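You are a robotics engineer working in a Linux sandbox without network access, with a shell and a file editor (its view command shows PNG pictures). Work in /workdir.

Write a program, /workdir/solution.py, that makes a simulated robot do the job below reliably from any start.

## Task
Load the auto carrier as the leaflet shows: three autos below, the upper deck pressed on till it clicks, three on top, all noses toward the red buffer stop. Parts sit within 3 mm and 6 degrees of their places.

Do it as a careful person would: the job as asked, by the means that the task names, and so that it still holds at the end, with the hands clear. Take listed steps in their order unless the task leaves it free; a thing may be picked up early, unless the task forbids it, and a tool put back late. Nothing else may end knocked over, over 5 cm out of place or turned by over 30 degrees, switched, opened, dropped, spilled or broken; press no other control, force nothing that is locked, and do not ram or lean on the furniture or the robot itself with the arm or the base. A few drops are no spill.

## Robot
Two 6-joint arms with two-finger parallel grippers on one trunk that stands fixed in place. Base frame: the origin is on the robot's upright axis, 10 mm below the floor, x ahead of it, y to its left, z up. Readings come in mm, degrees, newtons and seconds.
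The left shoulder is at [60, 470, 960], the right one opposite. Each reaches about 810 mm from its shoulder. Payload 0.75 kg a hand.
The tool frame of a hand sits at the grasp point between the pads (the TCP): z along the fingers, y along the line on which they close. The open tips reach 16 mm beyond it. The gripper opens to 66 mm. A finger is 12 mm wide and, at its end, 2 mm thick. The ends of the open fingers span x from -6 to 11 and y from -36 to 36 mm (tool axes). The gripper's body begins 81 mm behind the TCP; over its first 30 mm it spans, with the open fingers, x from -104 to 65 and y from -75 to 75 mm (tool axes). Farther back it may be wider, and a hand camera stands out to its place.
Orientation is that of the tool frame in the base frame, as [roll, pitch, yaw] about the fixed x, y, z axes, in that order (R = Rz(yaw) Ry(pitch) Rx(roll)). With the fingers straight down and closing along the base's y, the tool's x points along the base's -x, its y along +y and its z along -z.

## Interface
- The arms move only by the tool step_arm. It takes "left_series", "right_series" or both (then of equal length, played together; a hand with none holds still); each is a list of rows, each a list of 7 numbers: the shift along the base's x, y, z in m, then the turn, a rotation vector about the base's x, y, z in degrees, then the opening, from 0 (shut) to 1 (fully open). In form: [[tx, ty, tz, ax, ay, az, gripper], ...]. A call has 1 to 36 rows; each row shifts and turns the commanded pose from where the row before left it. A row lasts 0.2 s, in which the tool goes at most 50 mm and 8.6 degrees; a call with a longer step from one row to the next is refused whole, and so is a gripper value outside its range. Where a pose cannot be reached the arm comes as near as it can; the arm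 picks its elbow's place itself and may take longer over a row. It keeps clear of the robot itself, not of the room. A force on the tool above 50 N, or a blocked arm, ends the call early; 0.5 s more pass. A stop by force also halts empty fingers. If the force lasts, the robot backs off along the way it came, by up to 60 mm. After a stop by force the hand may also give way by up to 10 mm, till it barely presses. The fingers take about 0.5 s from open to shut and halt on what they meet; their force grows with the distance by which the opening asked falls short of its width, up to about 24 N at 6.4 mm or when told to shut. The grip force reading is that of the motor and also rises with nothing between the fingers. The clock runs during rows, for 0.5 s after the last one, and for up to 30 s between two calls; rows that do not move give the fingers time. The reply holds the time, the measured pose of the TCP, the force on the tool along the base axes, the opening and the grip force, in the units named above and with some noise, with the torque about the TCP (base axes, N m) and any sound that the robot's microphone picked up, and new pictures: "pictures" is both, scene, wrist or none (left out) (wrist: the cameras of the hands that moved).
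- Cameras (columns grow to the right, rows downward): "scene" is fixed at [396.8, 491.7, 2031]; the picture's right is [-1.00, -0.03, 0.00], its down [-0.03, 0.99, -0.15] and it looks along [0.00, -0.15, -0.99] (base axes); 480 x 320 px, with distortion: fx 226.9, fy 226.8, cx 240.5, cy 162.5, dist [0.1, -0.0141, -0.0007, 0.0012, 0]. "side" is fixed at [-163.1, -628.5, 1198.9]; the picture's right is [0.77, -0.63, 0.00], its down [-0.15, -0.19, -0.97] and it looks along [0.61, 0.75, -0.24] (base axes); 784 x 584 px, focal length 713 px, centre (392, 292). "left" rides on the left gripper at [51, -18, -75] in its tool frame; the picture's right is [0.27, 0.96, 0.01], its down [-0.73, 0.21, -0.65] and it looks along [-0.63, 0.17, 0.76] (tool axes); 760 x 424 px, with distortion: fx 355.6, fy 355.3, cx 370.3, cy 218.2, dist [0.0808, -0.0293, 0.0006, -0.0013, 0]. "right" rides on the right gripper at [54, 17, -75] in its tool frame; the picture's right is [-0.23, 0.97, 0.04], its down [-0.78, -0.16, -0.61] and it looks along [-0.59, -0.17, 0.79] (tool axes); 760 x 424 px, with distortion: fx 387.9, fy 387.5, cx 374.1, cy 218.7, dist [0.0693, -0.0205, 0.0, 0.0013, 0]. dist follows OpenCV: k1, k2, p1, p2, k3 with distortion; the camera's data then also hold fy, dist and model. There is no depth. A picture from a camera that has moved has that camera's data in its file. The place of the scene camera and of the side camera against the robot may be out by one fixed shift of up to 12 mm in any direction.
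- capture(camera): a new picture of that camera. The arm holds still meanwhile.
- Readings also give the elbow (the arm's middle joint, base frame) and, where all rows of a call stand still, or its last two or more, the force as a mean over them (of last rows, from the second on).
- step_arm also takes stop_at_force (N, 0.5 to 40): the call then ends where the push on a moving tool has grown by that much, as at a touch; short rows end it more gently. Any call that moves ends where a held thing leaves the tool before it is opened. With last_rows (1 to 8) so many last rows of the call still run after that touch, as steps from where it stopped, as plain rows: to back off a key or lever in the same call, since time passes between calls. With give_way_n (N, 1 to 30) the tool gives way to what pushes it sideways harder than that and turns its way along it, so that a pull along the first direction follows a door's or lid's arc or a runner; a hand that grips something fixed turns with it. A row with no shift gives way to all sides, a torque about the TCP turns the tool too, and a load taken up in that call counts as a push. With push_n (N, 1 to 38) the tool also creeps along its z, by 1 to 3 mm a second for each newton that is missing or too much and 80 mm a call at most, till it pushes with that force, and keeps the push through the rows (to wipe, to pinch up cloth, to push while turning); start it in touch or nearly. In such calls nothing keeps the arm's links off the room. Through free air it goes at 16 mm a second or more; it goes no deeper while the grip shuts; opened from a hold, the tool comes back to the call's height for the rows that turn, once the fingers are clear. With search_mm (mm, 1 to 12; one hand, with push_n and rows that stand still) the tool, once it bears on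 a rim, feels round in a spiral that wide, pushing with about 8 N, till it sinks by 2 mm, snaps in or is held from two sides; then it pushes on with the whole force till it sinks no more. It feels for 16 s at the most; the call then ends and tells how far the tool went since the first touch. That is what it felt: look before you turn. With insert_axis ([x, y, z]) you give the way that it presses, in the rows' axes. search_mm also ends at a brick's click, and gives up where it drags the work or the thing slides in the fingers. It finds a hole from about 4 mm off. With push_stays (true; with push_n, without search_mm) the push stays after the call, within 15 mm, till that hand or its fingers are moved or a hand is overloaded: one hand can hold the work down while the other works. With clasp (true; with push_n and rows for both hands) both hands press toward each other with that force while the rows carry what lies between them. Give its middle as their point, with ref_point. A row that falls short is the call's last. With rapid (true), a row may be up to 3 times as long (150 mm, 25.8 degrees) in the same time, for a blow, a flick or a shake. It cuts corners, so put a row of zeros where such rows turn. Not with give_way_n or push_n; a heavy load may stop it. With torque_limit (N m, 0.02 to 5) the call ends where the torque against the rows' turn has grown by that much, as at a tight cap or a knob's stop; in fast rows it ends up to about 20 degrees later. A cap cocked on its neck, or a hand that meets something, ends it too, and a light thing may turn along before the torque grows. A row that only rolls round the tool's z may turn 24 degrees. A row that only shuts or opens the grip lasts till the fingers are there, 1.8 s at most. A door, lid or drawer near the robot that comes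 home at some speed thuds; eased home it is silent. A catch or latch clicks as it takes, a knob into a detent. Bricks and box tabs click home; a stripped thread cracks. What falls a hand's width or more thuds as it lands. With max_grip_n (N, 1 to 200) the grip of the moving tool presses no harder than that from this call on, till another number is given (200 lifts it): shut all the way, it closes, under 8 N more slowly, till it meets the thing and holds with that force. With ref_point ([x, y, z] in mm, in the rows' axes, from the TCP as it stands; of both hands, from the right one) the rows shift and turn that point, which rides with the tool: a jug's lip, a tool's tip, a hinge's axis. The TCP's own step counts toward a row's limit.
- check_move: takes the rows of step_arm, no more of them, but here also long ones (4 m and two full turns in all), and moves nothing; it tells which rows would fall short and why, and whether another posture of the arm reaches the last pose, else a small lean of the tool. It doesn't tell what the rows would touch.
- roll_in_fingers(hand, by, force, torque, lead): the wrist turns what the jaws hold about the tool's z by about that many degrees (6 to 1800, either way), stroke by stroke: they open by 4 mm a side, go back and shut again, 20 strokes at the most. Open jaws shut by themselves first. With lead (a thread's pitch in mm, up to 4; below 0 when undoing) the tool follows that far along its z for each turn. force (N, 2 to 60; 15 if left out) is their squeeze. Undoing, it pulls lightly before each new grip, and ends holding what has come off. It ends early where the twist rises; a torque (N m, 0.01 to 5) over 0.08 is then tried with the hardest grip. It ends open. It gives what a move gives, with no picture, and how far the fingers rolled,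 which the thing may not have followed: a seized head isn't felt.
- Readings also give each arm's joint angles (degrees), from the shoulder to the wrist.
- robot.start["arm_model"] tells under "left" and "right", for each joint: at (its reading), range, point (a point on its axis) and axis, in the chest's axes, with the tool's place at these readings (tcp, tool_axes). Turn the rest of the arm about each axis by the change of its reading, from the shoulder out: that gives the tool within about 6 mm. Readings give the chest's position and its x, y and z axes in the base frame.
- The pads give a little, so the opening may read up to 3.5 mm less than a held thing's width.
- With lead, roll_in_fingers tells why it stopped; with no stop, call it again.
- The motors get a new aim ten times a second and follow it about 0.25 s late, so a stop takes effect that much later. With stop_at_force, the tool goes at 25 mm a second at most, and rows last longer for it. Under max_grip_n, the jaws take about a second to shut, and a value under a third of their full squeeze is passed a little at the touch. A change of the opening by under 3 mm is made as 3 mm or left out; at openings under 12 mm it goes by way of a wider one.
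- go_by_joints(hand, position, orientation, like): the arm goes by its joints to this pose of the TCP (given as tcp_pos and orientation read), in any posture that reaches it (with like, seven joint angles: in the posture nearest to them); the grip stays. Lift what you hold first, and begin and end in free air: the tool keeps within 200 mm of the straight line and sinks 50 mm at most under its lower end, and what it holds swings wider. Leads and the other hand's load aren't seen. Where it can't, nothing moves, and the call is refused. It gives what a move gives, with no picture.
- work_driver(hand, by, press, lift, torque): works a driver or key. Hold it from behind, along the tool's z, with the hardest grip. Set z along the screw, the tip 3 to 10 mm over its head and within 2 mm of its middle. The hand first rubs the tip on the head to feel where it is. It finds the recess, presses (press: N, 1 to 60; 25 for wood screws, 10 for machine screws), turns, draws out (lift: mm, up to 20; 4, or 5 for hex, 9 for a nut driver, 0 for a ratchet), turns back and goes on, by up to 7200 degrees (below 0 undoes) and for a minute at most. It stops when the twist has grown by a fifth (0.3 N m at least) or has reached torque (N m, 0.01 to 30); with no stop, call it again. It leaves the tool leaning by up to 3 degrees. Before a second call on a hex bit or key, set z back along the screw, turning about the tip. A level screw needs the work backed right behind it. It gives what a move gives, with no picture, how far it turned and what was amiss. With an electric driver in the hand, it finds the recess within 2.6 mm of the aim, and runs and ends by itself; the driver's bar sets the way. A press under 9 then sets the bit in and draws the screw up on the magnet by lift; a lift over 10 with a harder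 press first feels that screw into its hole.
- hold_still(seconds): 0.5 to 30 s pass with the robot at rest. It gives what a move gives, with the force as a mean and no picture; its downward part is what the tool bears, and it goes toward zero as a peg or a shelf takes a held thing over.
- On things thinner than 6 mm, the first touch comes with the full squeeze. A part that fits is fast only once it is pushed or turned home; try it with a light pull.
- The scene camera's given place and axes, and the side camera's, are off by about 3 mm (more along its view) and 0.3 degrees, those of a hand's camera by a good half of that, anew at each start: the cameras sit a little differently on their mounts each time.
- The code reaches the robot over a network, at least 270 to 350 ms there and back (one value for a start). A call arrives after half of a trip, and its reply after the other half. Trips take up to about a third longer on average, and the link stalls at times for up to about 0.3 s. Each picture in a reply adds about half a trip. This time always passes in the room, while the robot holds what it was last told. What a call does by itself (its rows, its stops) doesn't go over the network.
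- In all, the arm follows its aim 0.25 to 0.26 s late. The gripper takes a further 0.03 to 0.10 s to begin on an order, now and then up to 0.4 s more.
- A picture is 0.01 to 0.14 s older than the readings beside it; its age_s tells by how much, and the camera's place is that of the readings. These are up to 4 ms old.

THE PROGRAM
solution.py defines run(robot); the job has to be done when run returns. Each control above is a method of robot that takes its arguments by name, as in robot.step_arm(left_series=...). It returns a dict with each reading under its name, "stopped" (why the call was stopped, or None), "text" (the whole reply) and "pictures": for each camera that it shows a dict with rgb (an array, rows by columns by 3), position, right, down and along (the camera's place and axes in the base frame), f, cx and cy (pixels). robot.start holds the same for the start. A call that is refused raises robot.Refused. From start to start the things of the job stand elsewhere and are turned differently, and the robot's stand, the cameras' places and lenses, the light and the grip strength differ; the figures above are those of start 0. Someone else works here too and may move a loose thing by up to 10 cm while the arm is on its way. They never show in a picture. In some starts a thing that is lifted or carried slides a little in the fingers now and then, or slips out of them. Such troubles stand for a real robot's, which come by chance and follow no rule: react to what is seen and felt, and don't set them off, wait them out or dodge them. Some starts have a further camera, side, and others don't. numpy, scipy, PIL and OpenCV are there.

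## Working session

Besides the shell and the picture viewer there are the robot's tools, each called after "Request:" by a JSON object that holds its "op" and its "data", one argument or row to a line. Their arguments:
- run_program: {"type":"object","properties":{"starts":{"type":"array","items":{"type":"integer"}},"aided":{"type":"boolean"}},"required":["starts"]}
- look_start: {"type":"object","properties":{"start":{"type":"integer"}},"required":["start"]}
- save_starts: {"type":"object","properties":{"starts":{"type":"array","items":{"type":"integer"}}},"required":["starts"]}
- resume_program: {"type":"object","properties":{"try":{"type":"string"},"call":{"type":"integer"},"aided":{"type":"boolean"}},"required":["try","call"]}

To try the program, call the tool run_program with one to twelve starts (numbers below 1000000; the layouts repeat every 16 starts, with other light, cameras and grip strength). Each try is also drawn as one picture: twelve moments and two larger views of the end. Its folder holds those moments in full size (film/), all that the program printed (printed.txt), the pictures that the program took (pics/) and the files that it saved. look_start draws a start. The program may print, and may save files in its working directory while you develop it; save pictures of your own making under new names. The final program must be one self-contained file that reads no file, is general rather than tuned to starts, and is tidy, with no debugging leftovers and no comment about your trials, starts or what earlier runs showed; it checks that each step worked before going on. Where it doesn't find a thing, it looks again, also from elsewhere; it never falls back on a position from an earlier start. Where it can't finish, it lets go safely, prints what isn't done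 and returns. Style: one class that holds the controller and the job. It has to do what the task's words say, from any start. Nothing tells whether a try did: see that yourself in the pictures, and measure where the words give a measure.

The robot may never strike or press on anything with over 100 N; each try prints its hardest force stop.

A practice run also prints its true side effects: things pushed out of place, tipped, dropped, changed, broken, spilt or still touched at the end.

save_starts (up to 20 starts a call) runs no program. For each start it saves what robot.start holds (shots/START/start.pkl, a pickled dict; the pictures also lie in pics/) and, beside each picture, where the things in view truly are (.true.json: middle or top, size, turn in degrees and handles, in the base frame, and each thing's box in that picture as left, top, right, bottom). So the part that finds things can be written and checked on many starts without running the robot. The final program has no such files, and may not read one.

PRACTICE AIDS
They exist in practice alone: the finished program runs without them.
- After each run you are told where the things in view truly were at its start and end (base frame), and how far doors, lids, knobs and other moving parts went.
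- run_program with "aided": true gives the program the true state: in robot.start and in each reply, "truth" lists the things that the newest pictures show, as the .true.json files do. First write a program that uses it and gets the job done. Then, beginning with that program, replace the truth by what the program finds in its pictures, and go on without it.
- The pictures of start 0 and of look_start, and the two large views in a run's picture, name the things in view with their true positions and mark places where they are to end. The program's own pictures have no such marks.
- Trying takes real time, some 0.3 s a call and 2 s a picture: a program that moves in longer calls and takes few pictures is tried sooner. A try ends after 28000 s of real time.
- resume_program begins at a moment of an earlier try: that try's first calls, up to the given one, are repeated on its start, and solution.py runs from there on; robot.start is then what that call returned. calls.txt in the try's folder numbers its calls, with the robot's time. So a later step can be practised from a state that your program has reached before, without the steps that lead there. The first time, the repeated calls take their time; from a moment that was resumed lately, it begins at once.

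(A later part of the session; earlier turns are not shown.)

View /workdir/view/a.png

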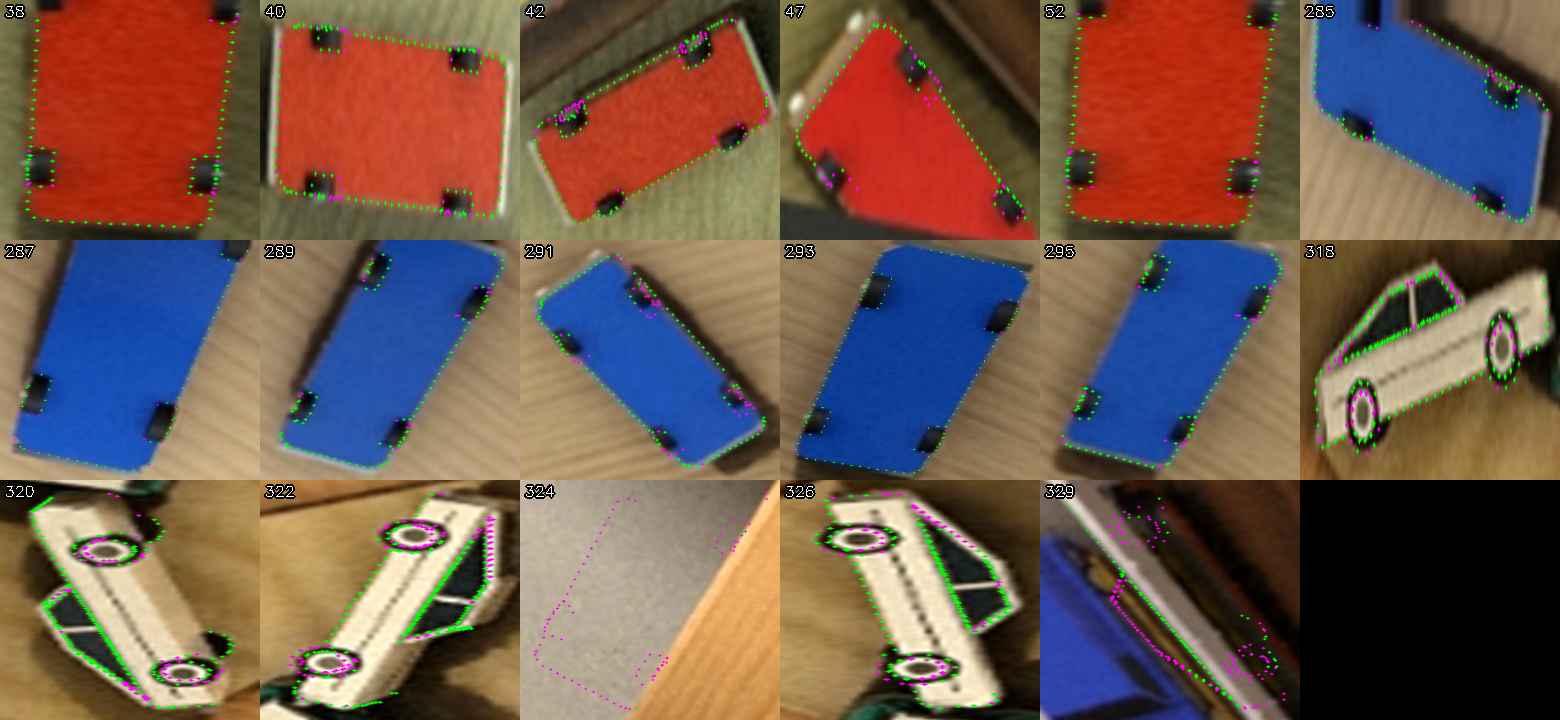

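```bash
cd /workdir; ls; ls dev tools runs 2>/dev/null | head -100; wc -l dev/*.py
```

```text
dev
dev_016
exp
pics
runs
shots
solution.py
start0
tools
view
dev:
arms.py
geom.py
job.py
leaflet.py
models.py
vision.py

runs:
003_start0
004_start0
004_start17
005_start0
006_start0
008_start0
008_start1
008_start10
008_start11
008_start2
008_start3
008_start4
008_start5
008_start6
008_start7
008_start8
008_start9
009_start0
009_start6
010_start0
010_start1
010_start6
011_start0
011_start1
011_start3
012_start0
012_start1
012_start3
013_start1
014_start1
015_start0
016_start32
016_start34
016_start35
016_start36
016_start39
016_start42

tools:
ag.pkl
ag1.py
ag2.pkl
ag2.py
ag3.py
base.py
bias.py
build.py
col.pkl
col1.py
col2.py
ed.py
fake.py
fing.py
fing2.py
hist.py
jt.py
jt2.py
jt3.py
jt4.py
jt5.py
keep.py
kin.pkl
kin1.py
kin2.py
kin3.py
lag.py
lay.py
leaf1.py
leaf2.py
logs.py
mk1.py
mk2.py
mont.py
mounts.pkl
n.sh
o8.pkl
obs.pkl
off.py
ortho.py
p1.py
pmodels.py
refit.py
rel.py
replay.py
resume.py
s1.py
s2.py
s3.py
s4.py
s5.py
stand.py
  210 dev/arms.py
   99 dev/geom.py
  846 dev/job.py
  107 dev/leaflet.py
   89 dev/models.py
  277 dev/vision.py
 1628 total
```

```bash
cd /workdir; sed -n 1,430p dev/job.py
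```

```text
from arms import *
# ---- BEGIN
# --------------------------------------------------------------- the job

GRIP_FORCE = 18
NUDGED = (3, 3, 0.7, 0.4, 0.4, 1.5)
PARKED = {"left": hand_pose((290, 300, 1100), -20), "right": hand_pose((290, -320, 1040), 20)}
LEAFLET_VIEWS = [hand_pose((x, y, 1100), yaw, lean) for x, y, yaw, lean in (
    (290, 400, 50, -15), (270, 470, 35, -20), (280, 400, 75, -15), (240, 460, 60, -20),
    (280, 530, 10, -18), (330, 430, 25, -15), (300, 340, 55, -20))]
CLUTTER = shape([("white", [(x, y - back, z) for x, y in ends
                            for back, z in ((0, 0), (0, 60), (28, 128), (240, 128), (240, 0))])
                 for ends in (((-200, -60), (200, -60)), ((-230, 10), (-100, -75)))])


class AutoLoader:
    """Drives both arms, keeps track of the parts and loads the carrier."""

    def __init__(self, robot):
        self.robot = robot
        self.left, self.right = self.arms = [new_arm(hand, robot.start) for hand in ("left", "right")]
        self.left.other, self.right.other = self.right, self.left
        self.scale = 1.0
        self.table = 800.0
        self.things = {}
        self.stays = []
        self.last_seen = {}
        self.loaded = {}
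        self.clicked = False
        self.mishaps = 0
        self.fixtures = {}
        self.page = None
        self.ground = None
        self.take_readings(robot.start)

    # ------------------------------------------------------------ moving

    def take_readings(self, reply):
        for arm in self.arms:
            arm.joints = backward(arm, read_pose(reply, arm.hand), np.array(reply[arm.hand + "_joint angles"])[JOINTS])
            arm.width = reply[arm.hand + "_gripper_width"]
        self.clicked |= any(sound in str(reply.get("heard")) for sound in ("snap", "click"))
        for line in reply["text"].splitlines():  #DEV
            if not line.startswith(("left", "right", "chest", "time_s", "stopped")): note("text", line[:200])  #DEV

    def tool(self, arm):
        return forward(arm, arm.joints + arm.offsets)[0]

    def send(self, arm, steps, **options):
        """Run these shifts and turns of the command, up to a stop."""
        rows = []
        for step in steps:
            parts = 1 + int(max(norm(step[:3]) / 48, norm(step[3:]) / 8.5))
            rows += [[*(step[:3] / parts / 1000).tolist(), *(step[3:] / parts).tolist(),
                      float(arm.opening / OPEN)]] * parts
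        for first in range(0, len(rows), 36):
            reply = self.robot.step_arm(**{arm.hand + "_series": rows[first:first + 36]}, **options)
            self.take_readings(reply)
            if reply["stopped"]:
                note("stopped", reply["stopped"])  #DEV
                arm.command = command_for(arm, arm.joints, 0)
                arm.play_doubt[:6, :6] += np.diag(np.square([5, 5, 8, 1, 1, 1]))
                break
        if arm.held:
            self.put(arm.held, self.tool(arm) @ arm.hold)
            if arm.width < 8:
                name, arm.held = arm.held, None
                self.last_seen[name][2, 3] = self.rest_height(name) + 35
                del self.things[name]
                raise RuntimeError(f"the {title(name)} has slipped out of the fingers")
        return reply

    def drive(self, arm, *goals, pace=35, free=True, **options):
        """Take the tool through these true poses, leading each joint by its sag and dead band."""
        way = [arm.joints + arm.offsets]
        for goal in goals:
            joints = posture(arm, goal)
            if joints is None:
                raise RuntimeError(f"the {arm.hand} arm does not reach {goal[:3, 3].round()}")
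            way += between(arm, way[-1], joints, pace)
        steps = []
        for a, b in zip(way, way[1:]):
            command = command_for(arm, b - arm.offsets, np.clip((b - a) / 0.1, -1, 1))
            steps.append(gap(arm.command, command))
            arm.command = command
        reply = self.send(arm, steps + [np.zeros(6)], **options)
        if free and not reply["stopped"]:
            went = way[-1] - way[-2] if len(steps) > 3 else arm.joints + arm.offsets - way[0]
            learn_play(arm, went, np.abs(way[-1] - way[0])[1:5].max())
        note("drive", arm.hand, len(steps), goals[-1][:3, 3], "err", gap(goals[-1], self.tool(arm)))  #DEV
        return reply

    def settle(self, arm, goal, tolerance):
        """Bring the tool to within a tolerance (along and about its axes) of a goal close by."""
        for attempt in range(8):
            self.drive(arm, goal, pace=12)
            miss = twist(inv(goal) @ self.tool(arm))
            if norm(miss[:3]) > 9:
                raise RuntimeError(f"something holds the {arm.hand} hand back")
            if np.all(np.abs(miss) < np.multiply(tolerance, 1 + attempt / 6)):
                return

    def relax(self, arm):
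        """Stop pressing on whatever the tool touches."""
        command = command_for(arm, arm.joints, 0)
        step, arm.command = gap(arm.command, command), command
        self.send(arm, [step / 2] * 2)

    def set_opening(self, arm, opening):
        arm.opening = opening
        self.send(arm, [np.zeros(6)] * (3 if opening else 6), max_grip_n=GRIP_FORCE)

    def bulk(self, name):
        return bulk(name, round(self.scale, 2))

    def room(self, body, T, spared, margin=0):
        """How far a body at pose T is from the fixtures and, less a margin, from all parts but one."""
        gaps = [distance(body, T, *fixture) for fixture in self.fixtures.values()]
        gaps += [distance(body, T, self.bulk(name), thing.pose) - margin
                 for name, thing in self.things.items() if name != spared]
        return min(gaps, default=np.inf)

    def apart(self, arm, hand, T):
        """How far an arm's hand at pose T is from the other hand."""
        return distance(hand, T, bulk("hand", OPEN), self.tool(arm.other))

    def passable(self, arm, route):
        """Whether the hand and its load keep clear of everything on the way through these poses."""
        postures = [posture(arm, T) for T in route]
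        if any(joints is None for joints in postures):
            return False
        hand = bulk("hand", round(max(arm.width, arm.opening)))
        for first, last in zip(postures, postures[1:]):
            for joints in between(arm, first, last, 25):
                T = forward(arm, joints)[0]
                if (self.room(hand, T, arm.held, 15) < 0
                        or arm.held and self.room(self.bulk(arm.held), T @ arm.hold, arm.held, 15) < 0
                        or self.apart(arm, hand, T) < 12):
                    return False
        return True

    def travel(self, arm, goal):
        """Go up, across and down to a goal, by the lowest free way."""
        arm.parked = False
        here = self.tool(arm)
        for height in (50, 70, 90, 115, 150, 200, 250, 300):
            first, last = (raised(arm, T, self.table + height) for T in (here, goal))
            hub = (330, arm.points[1, 1] / 4, max(first[2, 3], last[2, 3]))
            for stops in ([], [(first[:3, 3], last)], [(last[:3, 3], first)], [(hub, first), (hub, last)]):
                route = [first, *(raised(arm, shift(*place) @ scaled(T, 0), 0) for place, T in stops), last]
                if self.passable(arm, route):
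                    if self.drive(arm, *route, goal)["stopped"]:
                        raise RuntimeError(f"the {arm.hand} arm was stopped on its way")
                    return
        raise RuntimeError(f"the {arm.hand} hand has no free way")

    def park(self, arm):
        if not arm.parked and not arm.held:
            self.travel(arm, PARKED[arm.hand])
            arm.parked = True

    # ------------------------------------------------------------ seeing

    def snap(self, arm):
        """A new picture from a hand camera, with the fingers masked out."""
        picture = self.robot.capture(camera=arm.hand)["pictures"][arm.hand]
        arm.joints = backward(arm, camera_pose(picture) @ inv(arm.mount), arm.joints)
        view = develop(picture)
        if arm.width > OPEN - 2 and len(arm.mount_errors) < 7:
            learn_mount(arm, view)
        view.arm, view.joints = arm, arm.joints
        view.pose, tool, _ = true_camera(arm, arm.joints)
        view.clear &= 1 - outline(view, fingers(arm.width), inv(view.pose) @ tool, 4)
        view.clear[:8] = 0
        view.fits = []  #DEV
        shot(view)  #DEV
        return view

    def in_view(self, view, T):
        """A pose in the base frame as one in the camera's frame and in the parts' nominal size."""
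        return scaled(inv(view.pose) @ T, 1 / self.scale)

    def in_base(self, view, T):
        return view.pose @ scaled(T, self.scale)

    def rest_height(self, name):
        return self.table + (35.0 if name == "carrier" else 5.5) * self.scale

    def riders(self, name, T):
        """The poses of the parts that are loaded on one at pose T."""
        return {rider: T @ seat for rider, (base, seat) in self.loaded.items() if base == name}

    def unhidden(self, view, name, T):
        """The pixels in which neither the fingers nor the other parts hide a part at pose T."""
        clear = view.clear.copy()
        own = outline(view, BODIES[name], self.in_view(view, T))
        poses = {other: thing.pose for other, thing in self.things.items() if other != name}
        for other, U in (poses | self.riders(name, T)).items():
            U = self.in_view(view, U)
            if U[2, 3] < 20:
                continue
            cover = outline(view, BODIES[other], U, 3)
            rows, columns = (a[::1 + len(a) // 100] for a in np.nonzero(own & cover))
            if len(rows):
                mine = cast(BODIES[name], *rays_through(view, self.in_view(view, T), columns, rows))[0]
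                theirs = cast(BODIES[other], *rays_through(view, U, columns, rows))[0]
                both = np.isfinite(mine + theirs)
                if 2 * (theirs < mine)[both].sum() > both.sum():
                    clear &= 1 - cover
        return clear

    def match(self, view, name, guess, doubt, clear, slack):
        """Fit a part to the picture from a guess that may be some slack (mm) off, and rate the fit."""
        guess = self.in_view(view, guess)
        reach = int(np.clip(slack * view.K[0, 0] / norm(guess[:3, 3]), 5, 26))
        found = fit(view, BODIES[name], guess, doubt, clear, (reach, reach // 2 + 2, 4, 3))
        found.paint = agreement(view, BODIES[name], found.pose, clear)
        found.shown = showing(view, BODIES[name], found.pose)
        found.score = found.share * found.paint * min(found.count / 50, 1)
        found.merit = found.score * found.count ** 0.5
        return found

    def search(self, view, name, radius, side):
        """Fits of a part, lying on this side, at its likeliest poses around the place where it was last seen."""
        last, eye = self.last_seen[name], view.pose[:3, 3]
        heights = [last[2, 3]] + [self.rest_height(name)] * bool(abs(last[2, 3] - self.rest_height(name)) > 10)
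        guesses = [guess for z in heights for guess in likely_poses(
            view, BODIES[name], np.append(last[:2, 3], z), radius, self.scale, 3 if side else 4, side)]
        if name in AUTOS:
            guesses = [guess @ turn(z=flip) for guess in guesses for flip in (0, 180)]
            return [self.match(view, name, guess, (6, 6, 12, 6, 6, 8), view.clear, 6) for guess in guesses]
        guesses = [shift(*nearer * (eye - guess[:3, 3])) @ facing(guess, last)
                   for guess in guesses for nearer in (-0.06, 0, 0.06)]

        def fitted(guess):
            return self.match(view, name, guess, (12, 12, 15, 5, 5, 5), self.unhidden(view, name, guess), 10)

        fits = sorted(map(fitted, guesses), key=lambda found: -found.merit)
        return fits + [fitted(self.in_base(view, found.pose @ shift(bay))) for found in fits[:1] for bay in BAYS]

    def sight(self, view, name, radius=0):
        """A part's pose by this picture, or None. With a radius, it is also sought that far from where it was."""
        thing, fits = self.things.get(name), []
        if thing and showing(view, BODIES[name], self.in_view(view, thing.pose)) > (0.4 if name in AUTOS else 0.15):
            if self.ground is None:
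                doubt, slack = (12, 12, 12, 4, 4, 4), 10
            else:
                doubt, slack = ((3, 3, 2, 4, 4, 4) if name in AUTOS else (2, 2, 2, 1, 1, 1.5)), 4
            mix_ups = [turn(z=180)] if name in AUTOS else [shift(bay * self.scale) for bay in BAYS if bay]
            guesses = [thing.pose] + [thing.pose @ mix_up for mix_up in mix_ups if radius]
            fits = [self.match(view, name, T, doubt, self.unhidden(view, name, T), slack) for T in guesses]
            fits[0].merit *= 1.1
        if radius and not (fits and fits[0].score > 0.42):
            for side in (0, 90, 180) if self.mishaps and name != "carrier" else (0,):
                fits += [found for found in self.search(view, name, radius, side) if found.shown > 0.55]
        found = max(fits, key=lambda found: found.merit, default=None)
        self.fits = fits  #DEV
        if found: note("  see", name, len(fits), "%.2f %.2f %d" % (found.share, found.paint, found.count), gap(thing.pose, self.in_base(view, found.pose)) if thing else twist(self.in_base(view, found.pose))[:3].round(), side_of(self.in_base(view, found.pose)) or "")  #DEV
        if found: view.fits.append((name, found.pose))  #DEV
        if found is None or found.score < 0.25:
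            return None
        self.enter(view, name, found)
        return self.in_base(view, found.pose)

    def put(self, name, T, doubt=(100,) * 6):
        """Note that a part has come to a new pose, give or take a doubt along and about the base's axes."""
        grounded = self.ground is None or abs(T[2, 3] - self.rest_height(name)) < 8 and tilt(T) < 4
        self.things[name] = Record(name=name, pose=T, anchor=T, doubt=np.array(doubt), sightings=[], grounded=grounded)
        self.last_seen[name] = T.copy()
        for rider, U in self.riders(name, T).items():
            self.put(rider, U, NUDGED)

    def enter(self, view, name, found):
        """Add a fit to the sightings of a part. If it does not agree with them, the part has moved."""
        wobble = inv(axes(found.pose)) @ lever(found.pose[:3, 3]) * np.repeat([0.3, 0.2], 3)
        spread = (12 if name == "carrier" else 3) * inv(found.info + 1e-3 * np.eye(6)) + wobble @ wobble.T
        sighting = Record(arm=view.arm, joints=view.joints, eye=view.pose[:3, 3], pose=found.pose,
                          weight=np.linalg.cholesky(inv(spread)).T, misfit=0.0)
        T = self.in_base(view, found.pose)
        if name not in self.things or np.abs(gap(self.things[name].pose, T)).max() > (60 if self.ground is None else 8):
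            self.put(name, T)
        thing = self.things[name]
        if not thing.sightings:
            self.stays.append(thing)
        thing.sightings.append(sighting)
        self.adjust()
        view.pose = true_camera(view.arm, view.joints)[0]
        if sighting.misfit > 12: note("  misfit", name, sighting.misfit)  #DEV
        if sighting.misfit > 40 and len(thing.sightings) > 1 and found.shown > 0.5 * (name not in AUTOS):
            thing.sightings.pop()
            self.put(name, T)
            self.enter(view, name, found)

    def adjust(self):
        """Refine the arms' errors, the parts' size, the table's height and all poses from all sightings."""
        size = 14 + 6 * len(self.stays)
        for sweep in range(8):
            H, g = np.zeros((size, size)), np.zeros(size)

            def add(index, J, residual, trust=1.0):
                H[np.ix_(index, index)] += trust * J.T @ J
                g[index] -= trust * J.T @ residual

            add([12, 13], np.diag([1 / 0.06, 1 / 20]), [(self.scale - 1) / 0.06, (self.table - 800) / 20])
            for k, arm in enumerate(self.arms):
                at_work = forward(arm, np.array([35, 35, 70, 0, 75, 0]))[1][:3] / 8
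                J = np.vstack([np.eye(6) / 3, at_work])
                add(6 * k + np.arange(6), J, J @ arm.offsets)
            for k, stay in enumerate(self.stays):
                own = 14 + 6 * k + np.arange(6)
                add(own, np.diag(1 / stay.doubt), gap(stay.anchor, stay.pose) / stay.doubt)
                if stay.grounded:
                    slant = np.degrees([-stay.pose[1, 2], stay.pose[0, 2]]) / 0.7
                    add(own[3:5], np.eye(2) / 0.7, slant, 1 / (1 + slant @ slant / 4))
                    above = (stay.pose[2, 3] - self.rest_height(stay.name)) / 2
                    add([own[2], 13], np.array([[0.5, -0.5]]), [above], 1 / (1 + above ** 2 / 4))
                for seen in stay.sightings:
                    camera, tool, J = true_camera(seen.arm, seen.joints)
                    T = camera @ scaled(seen.pose, self.scale)
                    ray = T[:3, 3] - camera[:3, 3]
                    weight = seen.weight @ axes(T).T
                    J = np.c_[lever(T[:3, 3] - tool[:3, 3]) @ J, np.r_[ray / self.scale, 0, 0, 0], -np.eye(6)]
                    residual = weight @ gap(stay.pose, T)
                    seen.misfit = residual @ residual if sweep else seen.misfit
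                    add(np.r_[6 * (seen.arm is self.right) + np.arange(6), 12, own], weight @ J, residual,
                        1 / (1 + seen.misfit / 12))
            step = np.linalg.solve(H, g)
            self.left.offsets += step[:6]
            self.right.offsets += step[6:12]
            self.scale += step[12]
            self.table += step[13]
            for stay, change in zip(self.stays, step[14:].reshape(-1, 6)):
                stay.pose = moved(stay.pose, change)
            if sweep and np.abs(step).max() < 0.1:
                break
        self.sd = np.sqrt(np.diag(inv(H)))  #DEV

    def look(self, arm, point, away, taken, yaws=range(0, 360, 30), leans=(5, 25)):
        """A picture of a point from this far away, from a side unlike those of the pictures taken."""
        self.park(arm.other)
        ray = TIP + ((19, -2.5 * arm.mount[1, 3], 0) if arm.held else (9, 0, 0)) - arm.mount[:3, 3]
        aim = arm.mount[:3, 3] + away * ray / norm(ray)
        choices = []
        for yaw, lean in product(yaws, leans):
            T = hand_pose(point, yaw, lean)
            T = shift(*point - apply(T, aim)) @ T
            within = raised(arm, T, 0)
            joints = posture(arm, within, 3)
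            if joints is not None and self.room(bulk("hand", OPEN), within, arm.held) > 25:
                alike = sum(np.exp(-(norm(gap(view.pose, within @ arm.mount)[3:]) / 60) ** 2) for view in taken)
                choices.append((np.abs(joints - arm.joints).max() / 150 + 3 * alike + norm(gap(T, within)) / 60, within))
        if not choices:
            raise RuntimeError(f"the {arm.hand} camera cannot be brought over {np.round(point)}")
        goal = min(choices, key=lambda choice: choice[0])[1]
        self.open_wide(arm)
        self.travel(arm, goal)
        taken.append(self.snap(arm))
        return taken[-1]

    def open_wide(self, arm):
        """Lift the fingers clear of the parts, and have them open on their next move."""
        T = self.tool(arm)
        if arm.held:
            return
        if arm.opening < OPEN and self.room(bulk("hand", OPEN), T, None) < 10:
            self.drive(arm, raised(arm, T, tips(T)[2] + 30))
        arm.opening = OPEN

    def locate(self, name):
        """A part's pose. If it is not known, look for it where it was, and then all over the table."""
        views, last = [], self.last_seen[name]
        for x, y in [last[:2, 3]] * 3 + [(440, -250), (440, 0), (440, 250)]:
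            if name not in self.things:
                self.last_seen[name] = shift(x, y, last[2, 3]) @ scaled(last, 0)
                arm = self.left if y > 40 or self.left.held else self.right
                self.sight(self.look(arm, self.last_seen[name][:3, 3], 270, views), name, 220)
        if name not in self.things:
            self.last_seen[name] = last
            raise RuntimeError(f"the {title(name)} is not to be seen")
        return self.things[name].pose

    # --------------------------------------------------------- surveying

    def read_leaflet(self):
        """The autos in the leaflet's order: below and then on top, each from the rear to the buffer stop."""
        arm, costs = self.left, np.zeros((6, 6))
        orders = np.array(list(permutations(range(6))))
        self.drive(arm, raised(arm, self.tool(arm), 1100))
        for goal in LEAFLET_VIEWS:
            self.drive(arm, goal)
            view = self.snap(arm)
            H = find_page(view)
            if H is None:
                continue
            self.page = Record(joints=view.joints, pose=page_pose(view, H)[0])
            for bay, cost in drawn_autos(view, H):
                costs[bay] += cost
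            totals = costs[range(6), orders].sum(1)
            best, second = np.argsort(totals)[:2]
            note("leaflet", orders[best], totals[best], totals[second])  #DEV
            if totals[second] - totals[best] > 18:
                self.fence_leaflet()
                return [list(AUTOS)[k] for k in orders[best]]
        raise RuntimeError("the leaflet cannot be read")

    def fence_leaflet(self):
        """Keep the hands out of a margin around the leaflet, which stands on the table like a tent."""
        camera = true_camera(self.left, self.page.joints)[0]
        foot = apply(camera @ self.page.pose, (PAGE[0] / 2, PAGE[1], 0))
        size = np.clip((self.table - camera[2, 3]) / (foot[2] - camera[2, 3]), 0.95, 1.05)
        page = camera @ scaled(self.page.pose, size)
        ridge = apply(page, (size * PAGE[0] / 2, 0, 0))
        depth, height = size * PAGE[1] * np.sin(np.radians([PAGE_LEAN, 90 - PAGE_LEAN]))
        profile = [(-18, 15), (18, 15), (55, -height), (-depth - 25, -height)]
        tent = [(side * (size * PAGE[0] / 2 + 15), y, z) for side in (1, -1) for y, z in profile]
        self.fixtures["leaflet"] = shape([("white", tent)]), pose(ridge, (0, 0, heading(page)))

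    def survey(self, arm, names, centre):
        """Find these parts, and look at them from enough sides to learn the arm's errors."""
        views = []
        for count in range(10):
            known = [self.things[name].pose[:3, 3] for name in names if name in self.things]
            middle = np.mean(known, 0) if known else np.append(centre, self.rest_height(names[0]))
            view = self.look(arm, middle, 290 if len(known) == len(names) else 350, views)
            for name in names:
                self.last_seen.setdefault(name, np.eye(4))[:3, 3] = (*middle[:2], self.rest_height(name))
                self.sight(view, name, 260)
            self.fence_leaflet()
            note("survey", arm.offsets, np.median(arm.mount_errors, 0)[:3], self.scale, self.table)  #DEV
            if count >= 3 and all(name in self.things and len(self.things[name].sightings) > (len(names) == 1) + 1
```

```bash
cd /workdir; sed -n 430,850p dev/job.py
```

```text
            if count >= 3 and all(name in self.things and len(self.things[name].sightings) > (len(names) == 1) + 1
                                  for name in names):
                return views
        missing = [title(name) for name in names if name not in self.things]
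        if missing:
            raise RuntimeError("not to be seen: " + ", ".join(missing))
        return views

    def buffer_redness(self, views, T):
        """How red the pictures are where the buffer stop would be with the carrier at pose T."""
        beam = np.array([(131.3, y, 1.4) for y in range(-12, 13, 2)])
        values = []
        for view in views:
            pixels = project(view, apply(self.in_view(view, T), beam))[None]
            values += list(tone(sample(view.smooth, pixels))[sample(view.clear, pixels) > 0, 0])
        note("redness", len(values), np.mean(values or [0.0]))  #DEV
        return np.mean(values + [0.65] * 3)

    def survey_table(self):
        """Find all parts, then fit them afresh in all pictures with what has been learnt of the arms."""
        views = self.survey(self.left, ["carrier"], (460, 250)) + self.survey(self.right, ["deck", *AUTOS], (450, -110))
        for view in views:
            view.pose = true_camera(view.arm, view.joints)[0]
        carrier = self.things["carrier"]
        carrier.pose = max((carrier.pose, carrier.pose @ turn(z=180)), key=lambda T: self.buffer_redness(views, T))
        self.put("carrier", carrier.pose)
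        for view, name in product(views, self.things):
            wanted = name == "carrier" or view.arm is self.left
            if wanted and showing(view, BODIES[name], self.in_view(view, self.things[name].pose)) > 0.6:
                self.sight(view, name)
        self.stays = [stay for stay in self.stays if stay is not carrier]
        self.adjust()
        self.fence_leaflet()
        self.ground = ConvexHull(np.vstack([apply(thing.pose, self.bulk(name).spots)[:, :2]
                                            for name, thing in self.things.items()])).equations
        self.fixtures["clutter"] = CLUTTER, facing(self.things["deck"].pose, turn(z=90))

    # ---------------------------------------------------------- planning

    def width(self, name):
        return np.ptp(self.bulk(name).spots[:, 1])

    def grips(self, name, offsets=None, leans=range(-25, 36, 5)):
        """Ways to hold a part, as jobs that lead nowhere yet. A grip is the tool's pose in the part's frame."""
        height, pitch = (5, 8) if name in AUTOS else (11, 18)
        return [Record(cost=((lean - 10) / 20) ** 2 + (offset / pitch) ** 2 * (not offsets) + 0.3 * (flip == 0) + 2 * (margin < 10),
                       grip=hand_pose((offset, 0, height * self.scale + abs(lean) / 10), flip, lean),
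                       opening=round(self.width(name)) + margin, poses=[])
                for flip, lean, offset, margin in product((180, 0), leans, offsets or pitch * np.arange(-2, 3), (13, 7))]

    def stance(self, arm, name, job, T, limit):
        """A job continued to the part's pose T with the best roll about its length, or None.

        Where the part is taken, the hand alone is rolled; later the part rolls with it.
        """
        rolls = np.array([0, 2, -2, 4, -4, 8, -8, 12, -12, 16, -16, 20, -20])
        wrist = apply(job.grip, (0, 0, -WRIST))
        wrists = apply(T, Rotation.from_euler("x", rolls[:, None], degrees=True).apply(wrist))
        reach = norm(wrists + (0, 0, 30) - arm.points[1])
        costs = job.cost + (rolls / (3 if job.poses else 5)) ** 2 + (np.maximum(reach - 520, 0) / 45) ** 2
        hand, pivot, best = bulk("hand", job.opening), shift(z=1.6 * tips(job.grip)[2]), None
        for cost, roll in sorted(zip(costs[reach < REACH - 4], rolls[reach < REACH - 4])):
            if cost >= limit:
                break
            grip = shift(z=abs(roll) / 10) @ pivot @ turn(x=roll) @ inv(pivot) @ job.grip
            if posture(arm, T @ grip, 3) is None or arm.other.held and self.apart(arm, hand, T @ grip) < 20:
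                continue
            cost += max(3 - self.room(hand, T @ grip, name), 0) ** 2
            if cost < limit:
                limit, best = cost, Record(cost=cost, grip=job.grip if job.poses else grip, opening=job.opening,
                                           poses=job.poses + [T], roll=roll)
        return best

    def plan(self, arm, name, jobs, poses, limit=60, span=0):
        """These jobs, each continued to one of these poses: the best one, and then those within a span of it."""
        plans = []
        for job, T in product(sorted(jobs, key=lambda job: job.cost), poses):
            if job.cost < limit and (job := self.stance(arm, name, job, T, limit)):
                plans.append(job)
                limit = min(limit, job.cost + span)
        return sorted((job for job in plans if job.cost <= limit), key=lambda job: job.cost)

    def takes(self, arm, name, grips=None):
        """The ways in which an arm can take a part where it is, or the one in which it holds it."""
        source = self.things[name].pose
        if arm.held:
            return [Record(cost=0, grip=inv(arm.hold), opening=round(self.width(name)) + 7, poses=[source])]
        return self.plan(arm, name, grips or self.grips(name), [source], span=8)

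    def free_spots(self, arm, name):
        """Spots for an auto between the arms, as (cost, place, heading): the even and central ones first."""
        middle = np.array([400, -10, self.table + 3])
        view = self.look(arm, middle, 330, [])
        for other in self.things.keys() & AUTOS.keys() - self.loaded.keys() - {arm.held}:
            self.sight(view, other, 130 * (other == name))
        grid, pixels = plan_view(view, middle, 200, 2)
        tones = cv2.GaussianBlur(tone(sample(view.smooth, pixels)) * STRESS, (0, 0), 1.5)
        rough = norm(cv2.morphologyEx(tones, cv2.MORPH_GRADIENT, np.ones((3, 3))))
        rough[sample(view.clear, pixels) == 0] = 0.3
        rough[(grid[..., :2] @ self.ground[:, :2].T + self.ground[:, 2]).max(-1) > 20] = 9
        self.rough = rough  #DEV
        spots = []
        for yaw in range(0, 180, 30):
            footprint = np.zeros((41, 41), np.uint8)
            cv2.fillConvexPoly(footprint, np.int32(cv2.boxPoints(((20, 20), (34, 22), yaw)).round()), 1)
            costs = 25 * cv2.dilate(rough, footprint)[::6, ::6] + (norm(grid[::6, ::6] - middle) / 150) ** 2
            spots += [(cost, place, yaw) for cost, place in zip(costs.flat, grid[::6, ::6].reshape(-1, 3))]
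        return sorted(spots, key=lambda spot: spot[0])

    def plan_relay(self, arm, name, target):
        """How an arm can put an auto on a spot from which the left one can load it."""
        spots = self.free_spots(arm, name)
        takes, gives = self.takes(arm, name), self.plan(self.left, name, self.grips(name), [target], span=5)
        best, limit, tried = [], 80, []
        for cost, place, yaw in spots:
            if not (takes and gives) or cost > min(limit, 30) or len(tried) > (15 if best else 80):
                break
            spot = pose(place, (0, 0, yaw))
            if any(norm(gap(spot, T)) < 28 for T in tried) or self.room(self.bulk(name), spot, name) < 16:
                continue
            tried.append(spot)
            for T in (spot, spot @ turn(z=180)):
                for second in self.plan(self.left, name, gives, [T], gives[0].cost + 4):
                    extra = cost + 2 * second.cost
                    for first in self.plan(arm, name, takes, [T], limit - extra):
                        best, limit = [first], first.cost + extra
                        note("  relay", len(tried), T[:2, 3], heading(T), cost, second.cost, first.cost)  #DEV
        return best

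    def plan_handover(self):
        """How the right arm can take the deck by one end and hold it out to the left one."""
        source = self.things["deck"].pose
        end = -np.sign(source[1, 0])
        grips = [job for job in self.grips("deck", [70 * end], range(-35, 36, 5)) if -end * job.grip[0, 2] > 0.3]
        takes = self.takes(self.right, "deck", grips)
        for height in (45, 60, 80):
            spots = [pose((x, y, self.table + height), (0, 0, -90 * end)) for x in (400, 440) for y in (0, 30)]
            spots = [spot for spot in spots if self.room(self.bulk("deck"), spot, "deck") > 18]
            if jobs := self.plan(self.right, "deck", takes, spots):
                return jobs
        return []

    # ---------------------------------------------------------- handling

    def pick(self, arm, name, job):
        """Take hold of a part as planned, looking at it again on the way down."""
        note("pick", arm.hand, name, job.cost, "roll", np.degrees(job.grip[2, 1]), job.roll, tips(job.grip), "lean", np.degrees(np.arcsin(job.grip[2, 0])), job.opening)  #DEV

        def above(T, height):
            return shift(z=height) @ T @ job.grip

        def look_again(T, radius, slack):
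            if self.sight(self.snap(arm), name, radius) is None:
                del self.things[name]
            elif np.abs(gap(T, self.things[name].pose)).max() < slack:
                return self.things[name].pose
            raise RuntimeError(f"the {title(name)} is not where it was")

        self.park(arm.other)
        self.open_wide(arm)
        self.travel(arm, above(job.poses[0], 45))
        T = look_again(job.poses[0], 150, 20)
        arm.opening = job.opening
        self.drive(arm, above(T, 22), pace=12)
        T = look_again(T, 70, 8)
        self.drive(arm, above(T, 6), pace=12)
        self.settle(arm, above(T, 0), (2, 1.2, 1.3, 1.5, 2, 1.5))
        arm.hold = inv(self.tool(arm)) @ T
        arm.hold[1, 3] -= apply(arm.hold, tips(job.grip))[1]
        self.set_opening(arm, 0)
        note("gripped", arm.width, self.width(name), tips(inv(arm.hold)))  #DEV
        if not -6 < arm.width - self.width(name) < 1:
            self.set_opening(arm, min(max(arm.width + 8, job.opening), OPEN))
            raise RuntimeError(f"the fingers missed the {title(name)}")
        arm.held = name
        self.loaded.pop(name, None)
        if arm.other.held:
            self.let_go(arm.other)
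            self.park(arm.other)

    def check_hold(self, view):
        """Measure how the part sits in the fingers."""
        arm = view.arm
        T = true_camera(arm, view.joints)[1] @ arm.hold
        fits = [self.match(view, arm.held, T, (3, 1, 2, 3, 5, 2), view.clear, 3)]
        if fits[0].score < 0.35:
            fits += [self.match(view, arm.held, T @ pose((x, 0, z), (0, pitch, 0)), (5, 1, 3, 3, 8, 2), view.clear, 5)
                     for x, z, pitch in product((-8, 0, 8), (0, -3), (-12, 0, 12))]
        found = max(fits, key=lambda found: found.merit)
        view.fits.append((arm.held, found.pose))  #DEV
        change = inv(T) @ self.in_base(view, found.pose)
        note("  hold", len(fits), "%.2f %.2f %d" % (found.share, found.paint, found.count), twist(change))  #DEV
        if found.score > 0.2:
            arm.hold = arm.hold @ change
            self.put(arm.held, T @ change)

    def let_go(self, arm):
        """Release the held part where it rests, and rise clear of it."""
        self.relax(arm)
        name, arm.held = arm.held, None
        self.set_opening(arm, self.width(name) + 13)
        self.drive(arm, raised(arm, self.tool(arm), tips(self.tool(arm))[2] + 32), pace=10)

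    def set_down(self, arm, spot, roll=0):
        """Put the held part on the table or the board, feeling for the ground."""
        name = arm.held

        def above(height):
            return shift(z=self.table + height - spot[2, 3]) @ spot @ turn(x=roll) @ inv(arm.hold)

        self.travel(arm, above(32))
        self.check_hold(self.snap(arm))
        self.drive(arm, above(13), pace=12)
        for height in (3, -3):
            self.drive(arm, above(height), pace=4, free=False)
            if gap(above(height), self.tool(arm))[2] > 2.2:
                break
        self.let_go(arm)
        self.inspect(self.glance(arm), name)

    def hold_out(self, arm, spot, roll):
        """Bring the held part to a pose in the air."""
        self.travel(arm, spot @ turn(x=roll) @ inv(arm.hold))
        self.check_hold(self.snap(arm))
        self.drive(arm, spot @ turn(x=roll) @ inv(arm.hold), pace=12)

    def inspect(self, view, *names):
        """Find these parts again after they have been touched."""
        for name in names:
            if self.sight(view, name, 130) is None:
                self.things.pop(name, None)
                raise RuntimeError(f"the {title(name)} is not where it was put")

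    def glance(self, arm):
        """A picture of what the hand has just released."""
        arm.opening = OPEN
        self.drive(arm, raised(arm, self.tool(arm), tips(self.tool(arm))[2] + 21))
        return self.snap(arm)

    def overview(self, base):
        """A picture of the whole carrier, aslant from one flank."""
        T = self.things[base].pose
        return self.look(self.left, T[:3, 3], 230, [], heading(T) + np.array([-105, -90, -75, 75, 90, 105]), (-5, 5))

    def place(self, arm, base, seat, roll):
        """Lower the held part into its seat, given in the frame of its base, and release it."""
        name = arm.held

        def above(B, height):
            return shift(z=height + abs(np.radians(roll)) * self.width(name) / 2) @ B @ seat @ turn(x=roll) @ inv(arm.hold)

        def look_again(known=None):
            view = self.snap(arm)
            self.check_hold(view)
            B = known if name == "deck" and known is not None else self.sight(view, base)
            if B is None:
                del self.things[base]
                raise RuntimeError(f"the {base} is not where it was")
            return B

        def miss(B):
            ends = np.array([(side * (17 if name in AUTOS else 108) * self.scale, 0, 0) for side in (1, -1)])
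            off = apply(inv(B @ seat) @ self.tool(arm) @ arm.hold, ends) - ends
            note("  miss", off.ravel())  #DEV
            return np.abs(off[:, :2]).max(0)

        B = self.things[base].pose
        self.travel(arm, above(B, 30) if name in AUTOS else raised(arm, above(B, 40) @ shift(y=-62), 0))
        B = look_again()
        self.drive(arm, above(B, 28), above(B, 13), pace=12)
        for attempt in range(6):
            self.settle(arm, above(B, 7), (1, 0.6, 1.5, 1, 1, 0.6))
            B = look_again(B)
            if np.any(miss(B) > np.multiply((1.5, 0.9), 1 + attempt / 5)) and attempt < 5:
                continue
            self.drive(arm, above(B, 1 if name in AUTOS else 2.5), pace=4, free=False)
            if np.all(miss(B) < (2.2, 1.8)) or self.clicked and name == "deck":
                break
        self.let_go(arm)
        self.put(base, self.things[base].pose, NUDGED)
        self.inspect(self.glance(arm) if name in AUTOS else self.overview(base), name, base)

    def press_deck(self):
        """Push on the middle of the deck with shut fingers, harder and harder, till it clicks."""
        arm, deck = self.left, self.things["deck"].pose
        ways = [Record(cost=(lean / 3) ** 2, grip=hand_pose((0, 0, DECK_FLOOR * self.scale), flip, lean), opening=0, poses=[])
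                for flip in (0, 180) for lean in range(-15, 16, 5)]
        for way in self.plan(arm, "deck", ways, [deck]):
            touch = deck @ way.grip
            arm.opening = 0
            self.travel(arm, shift(z=25) @ touch)
            self.settle(arm, shift(z=7) @ touch, (3, 2, 3, 3, 3, 3))
            for force in (8, 16, 23, 30, 35, 38):
                self.send(arm, [np.zeros(6)] * 10, push_n=force)
                note("push", force, gap(touch, self.tool(arm)))  #DEV
                if self.clicked:
                    break
            arm.command = arm.command @ shift(z=7 + force)
            arm.play_doubt[:3, :3] += 10 ** 2 * np.eye(3)
            self.drive(arm, shift(z=30) @ touch, pace=8)

    # ------------------------------------------------------------- steps

    def seated(self, name, base, seat):
        """Whether a part was seen in its seat. One picture tells depth poorly, so height counts for little."""
        thing, target = self.things[name], self.things[base].pose @ seat
        if name == "deck":
            target = facing(target, thing.pose)
        if not thing.sightings or abs(thing.pose[2, 3] - target[2, 3]) > 7:
            return False
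        off = twist(inv(target) @ slid(thing.pose, thing.sightings[-1].eye, target[2, 3]))
        if norm(off[:3]) < 30: note("seated?", name, off, thing.pose[2, 3] - target[2, 3])  #DEV
        return np.all(np.abs(off) < ((2.2, 1.7, 9, 5, 3.5, 3.5) if name in AUTOS else (2, 1.5, 9, 4, 1.5, 0.7)))

    def advance(self, name, base, seat):
        """Take a part one stage nearer to its seat. The left arm loads; the right one brings things to it."""
        left, right = self.arms
        source, target = self.things[name].pose, self.things[base].pose @ seat
        direct, detour = [], []
        if right.held not in AUTOS:
            targets = [target] if name in AUTOS else [target, target @ turn(z=180)]
            direct = self.plan(left, name, self.takes(left, name), targets)
        helper = left if left.held or source[1, 3] > 60 and not right.held else right
        if not direct or direct[0].cost > 5 and helper is right and not right.held:
            if name in AUTOS:
                detour = self.plan_relay(helper, name, target)
            elif not left.held:
                helper, detour = right, self.plan_handover()
        if not direct + detour:
            raise RuntimeError(f"there is no way to take the {title(name)}")
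        arm, job = (helper, detour[0]) if detour else (left, direct[0])
        if not arm.held:
            self.pick(arm, name, job)
        if not detour:
            self.place(arm, base, seat @ inv(target) @ job.poses[1], job.roll)
        elif name in AUTOS:
            self.set_down(arm, job.poses[1], job.roll)
        else:
            self.hold_out(arm, job.poses[1], job.roll)

    def persist(self, step, tries, failure):
        """Repeat a step till it reports that its aim is reached, whatever setbacks come between."""
        for _ in range(tries):
            try:
                if step():
                    return
            except RuntimeError as setback:
                note("SETBACK", setback)  #DEV
                print(f"Setback: {setback}.")
        raise TimeoutError(failure)

    def load(self, name, base, seat):
        """Bring a part into its seat, from wherever it is."""
        def step():
            self.locate(base)
            self.locate(name)
            return name == "deck" and self.clicked or self.seated(name, base, seat) or self.advance(name, base, seat)

        self.persist(step, 14, f"the {title(name)} could not be put in its place")
        self.loaded[name] = base, seat

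    def load_level(self, names, base, floor):
        """Load three autos, and see that all three are still in their bays."""
        seats = {name: scaled(shift(bay, 0, floor), self.scale) for name, bay in zip(names, BAYS)}

        def step():
            for name in names:
                if name not in self.loaded or name not in self.things:
                    self.load(name, base, seats[name])
            self.locate(base)
            self.inspect(self.overview(base), base, *names)
            astray = [self.loaded.pop(name) for name in names if not self.seated(name, base, seats[name])]
            return not astray

        self.persist(step, 5, f"the autos do not stay in their bays on the {base}")

    def fit_deck(self):
        """Set the deck into its sockets and press it home."""
        def step():
            self.load("deck", "carrier", np.eye(4))
            del self.loaded["deck"]
            self.press_deck()
            carrier = self.things["carrier"].pose
            self.put("carrier", carrier, NUDGED)
            self.put("deck", carrier, NUDGED if self.clicked else (5,) * 6)
            self.inspect(self.overview("carrier"), "deck", "carrier")
            if not self.clicked:
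                self.advance("deck", "carrier", np.eye(4))
            return self.clicked

        self.clicked = False
        self.persist(step, 5, "the deck does not click into place")

    def work(self):
        steps = ["the autos below", "the upper deck", "the autos on top"]
        try:
            order = self.read_leaflet()
            self.survey_table()
            self.load_level(order[:3], "carrier", 0)
            steps.pop(0)
            self.fit_deck()
            steps.pop(0)
            self.load_level(order[3:], "deck", DECK_FLOOR)
            print("The carrier is loaded.")
        except (RuntimeError, TimeoutError, self.robot.Refused) as failure:
            print(f"Stopped, as {failure}. Not done: {', '.join(steps)}.")
        for arm in self.arms:
            self.withdraw(arm)

    def withdraw(self, arm):
        """Put down whatever the hand still holds, and take it clear."""
        self.open_wide(arm)
        self.park(arm)


def run(robot):
    AutoLoader(robot).work()
```

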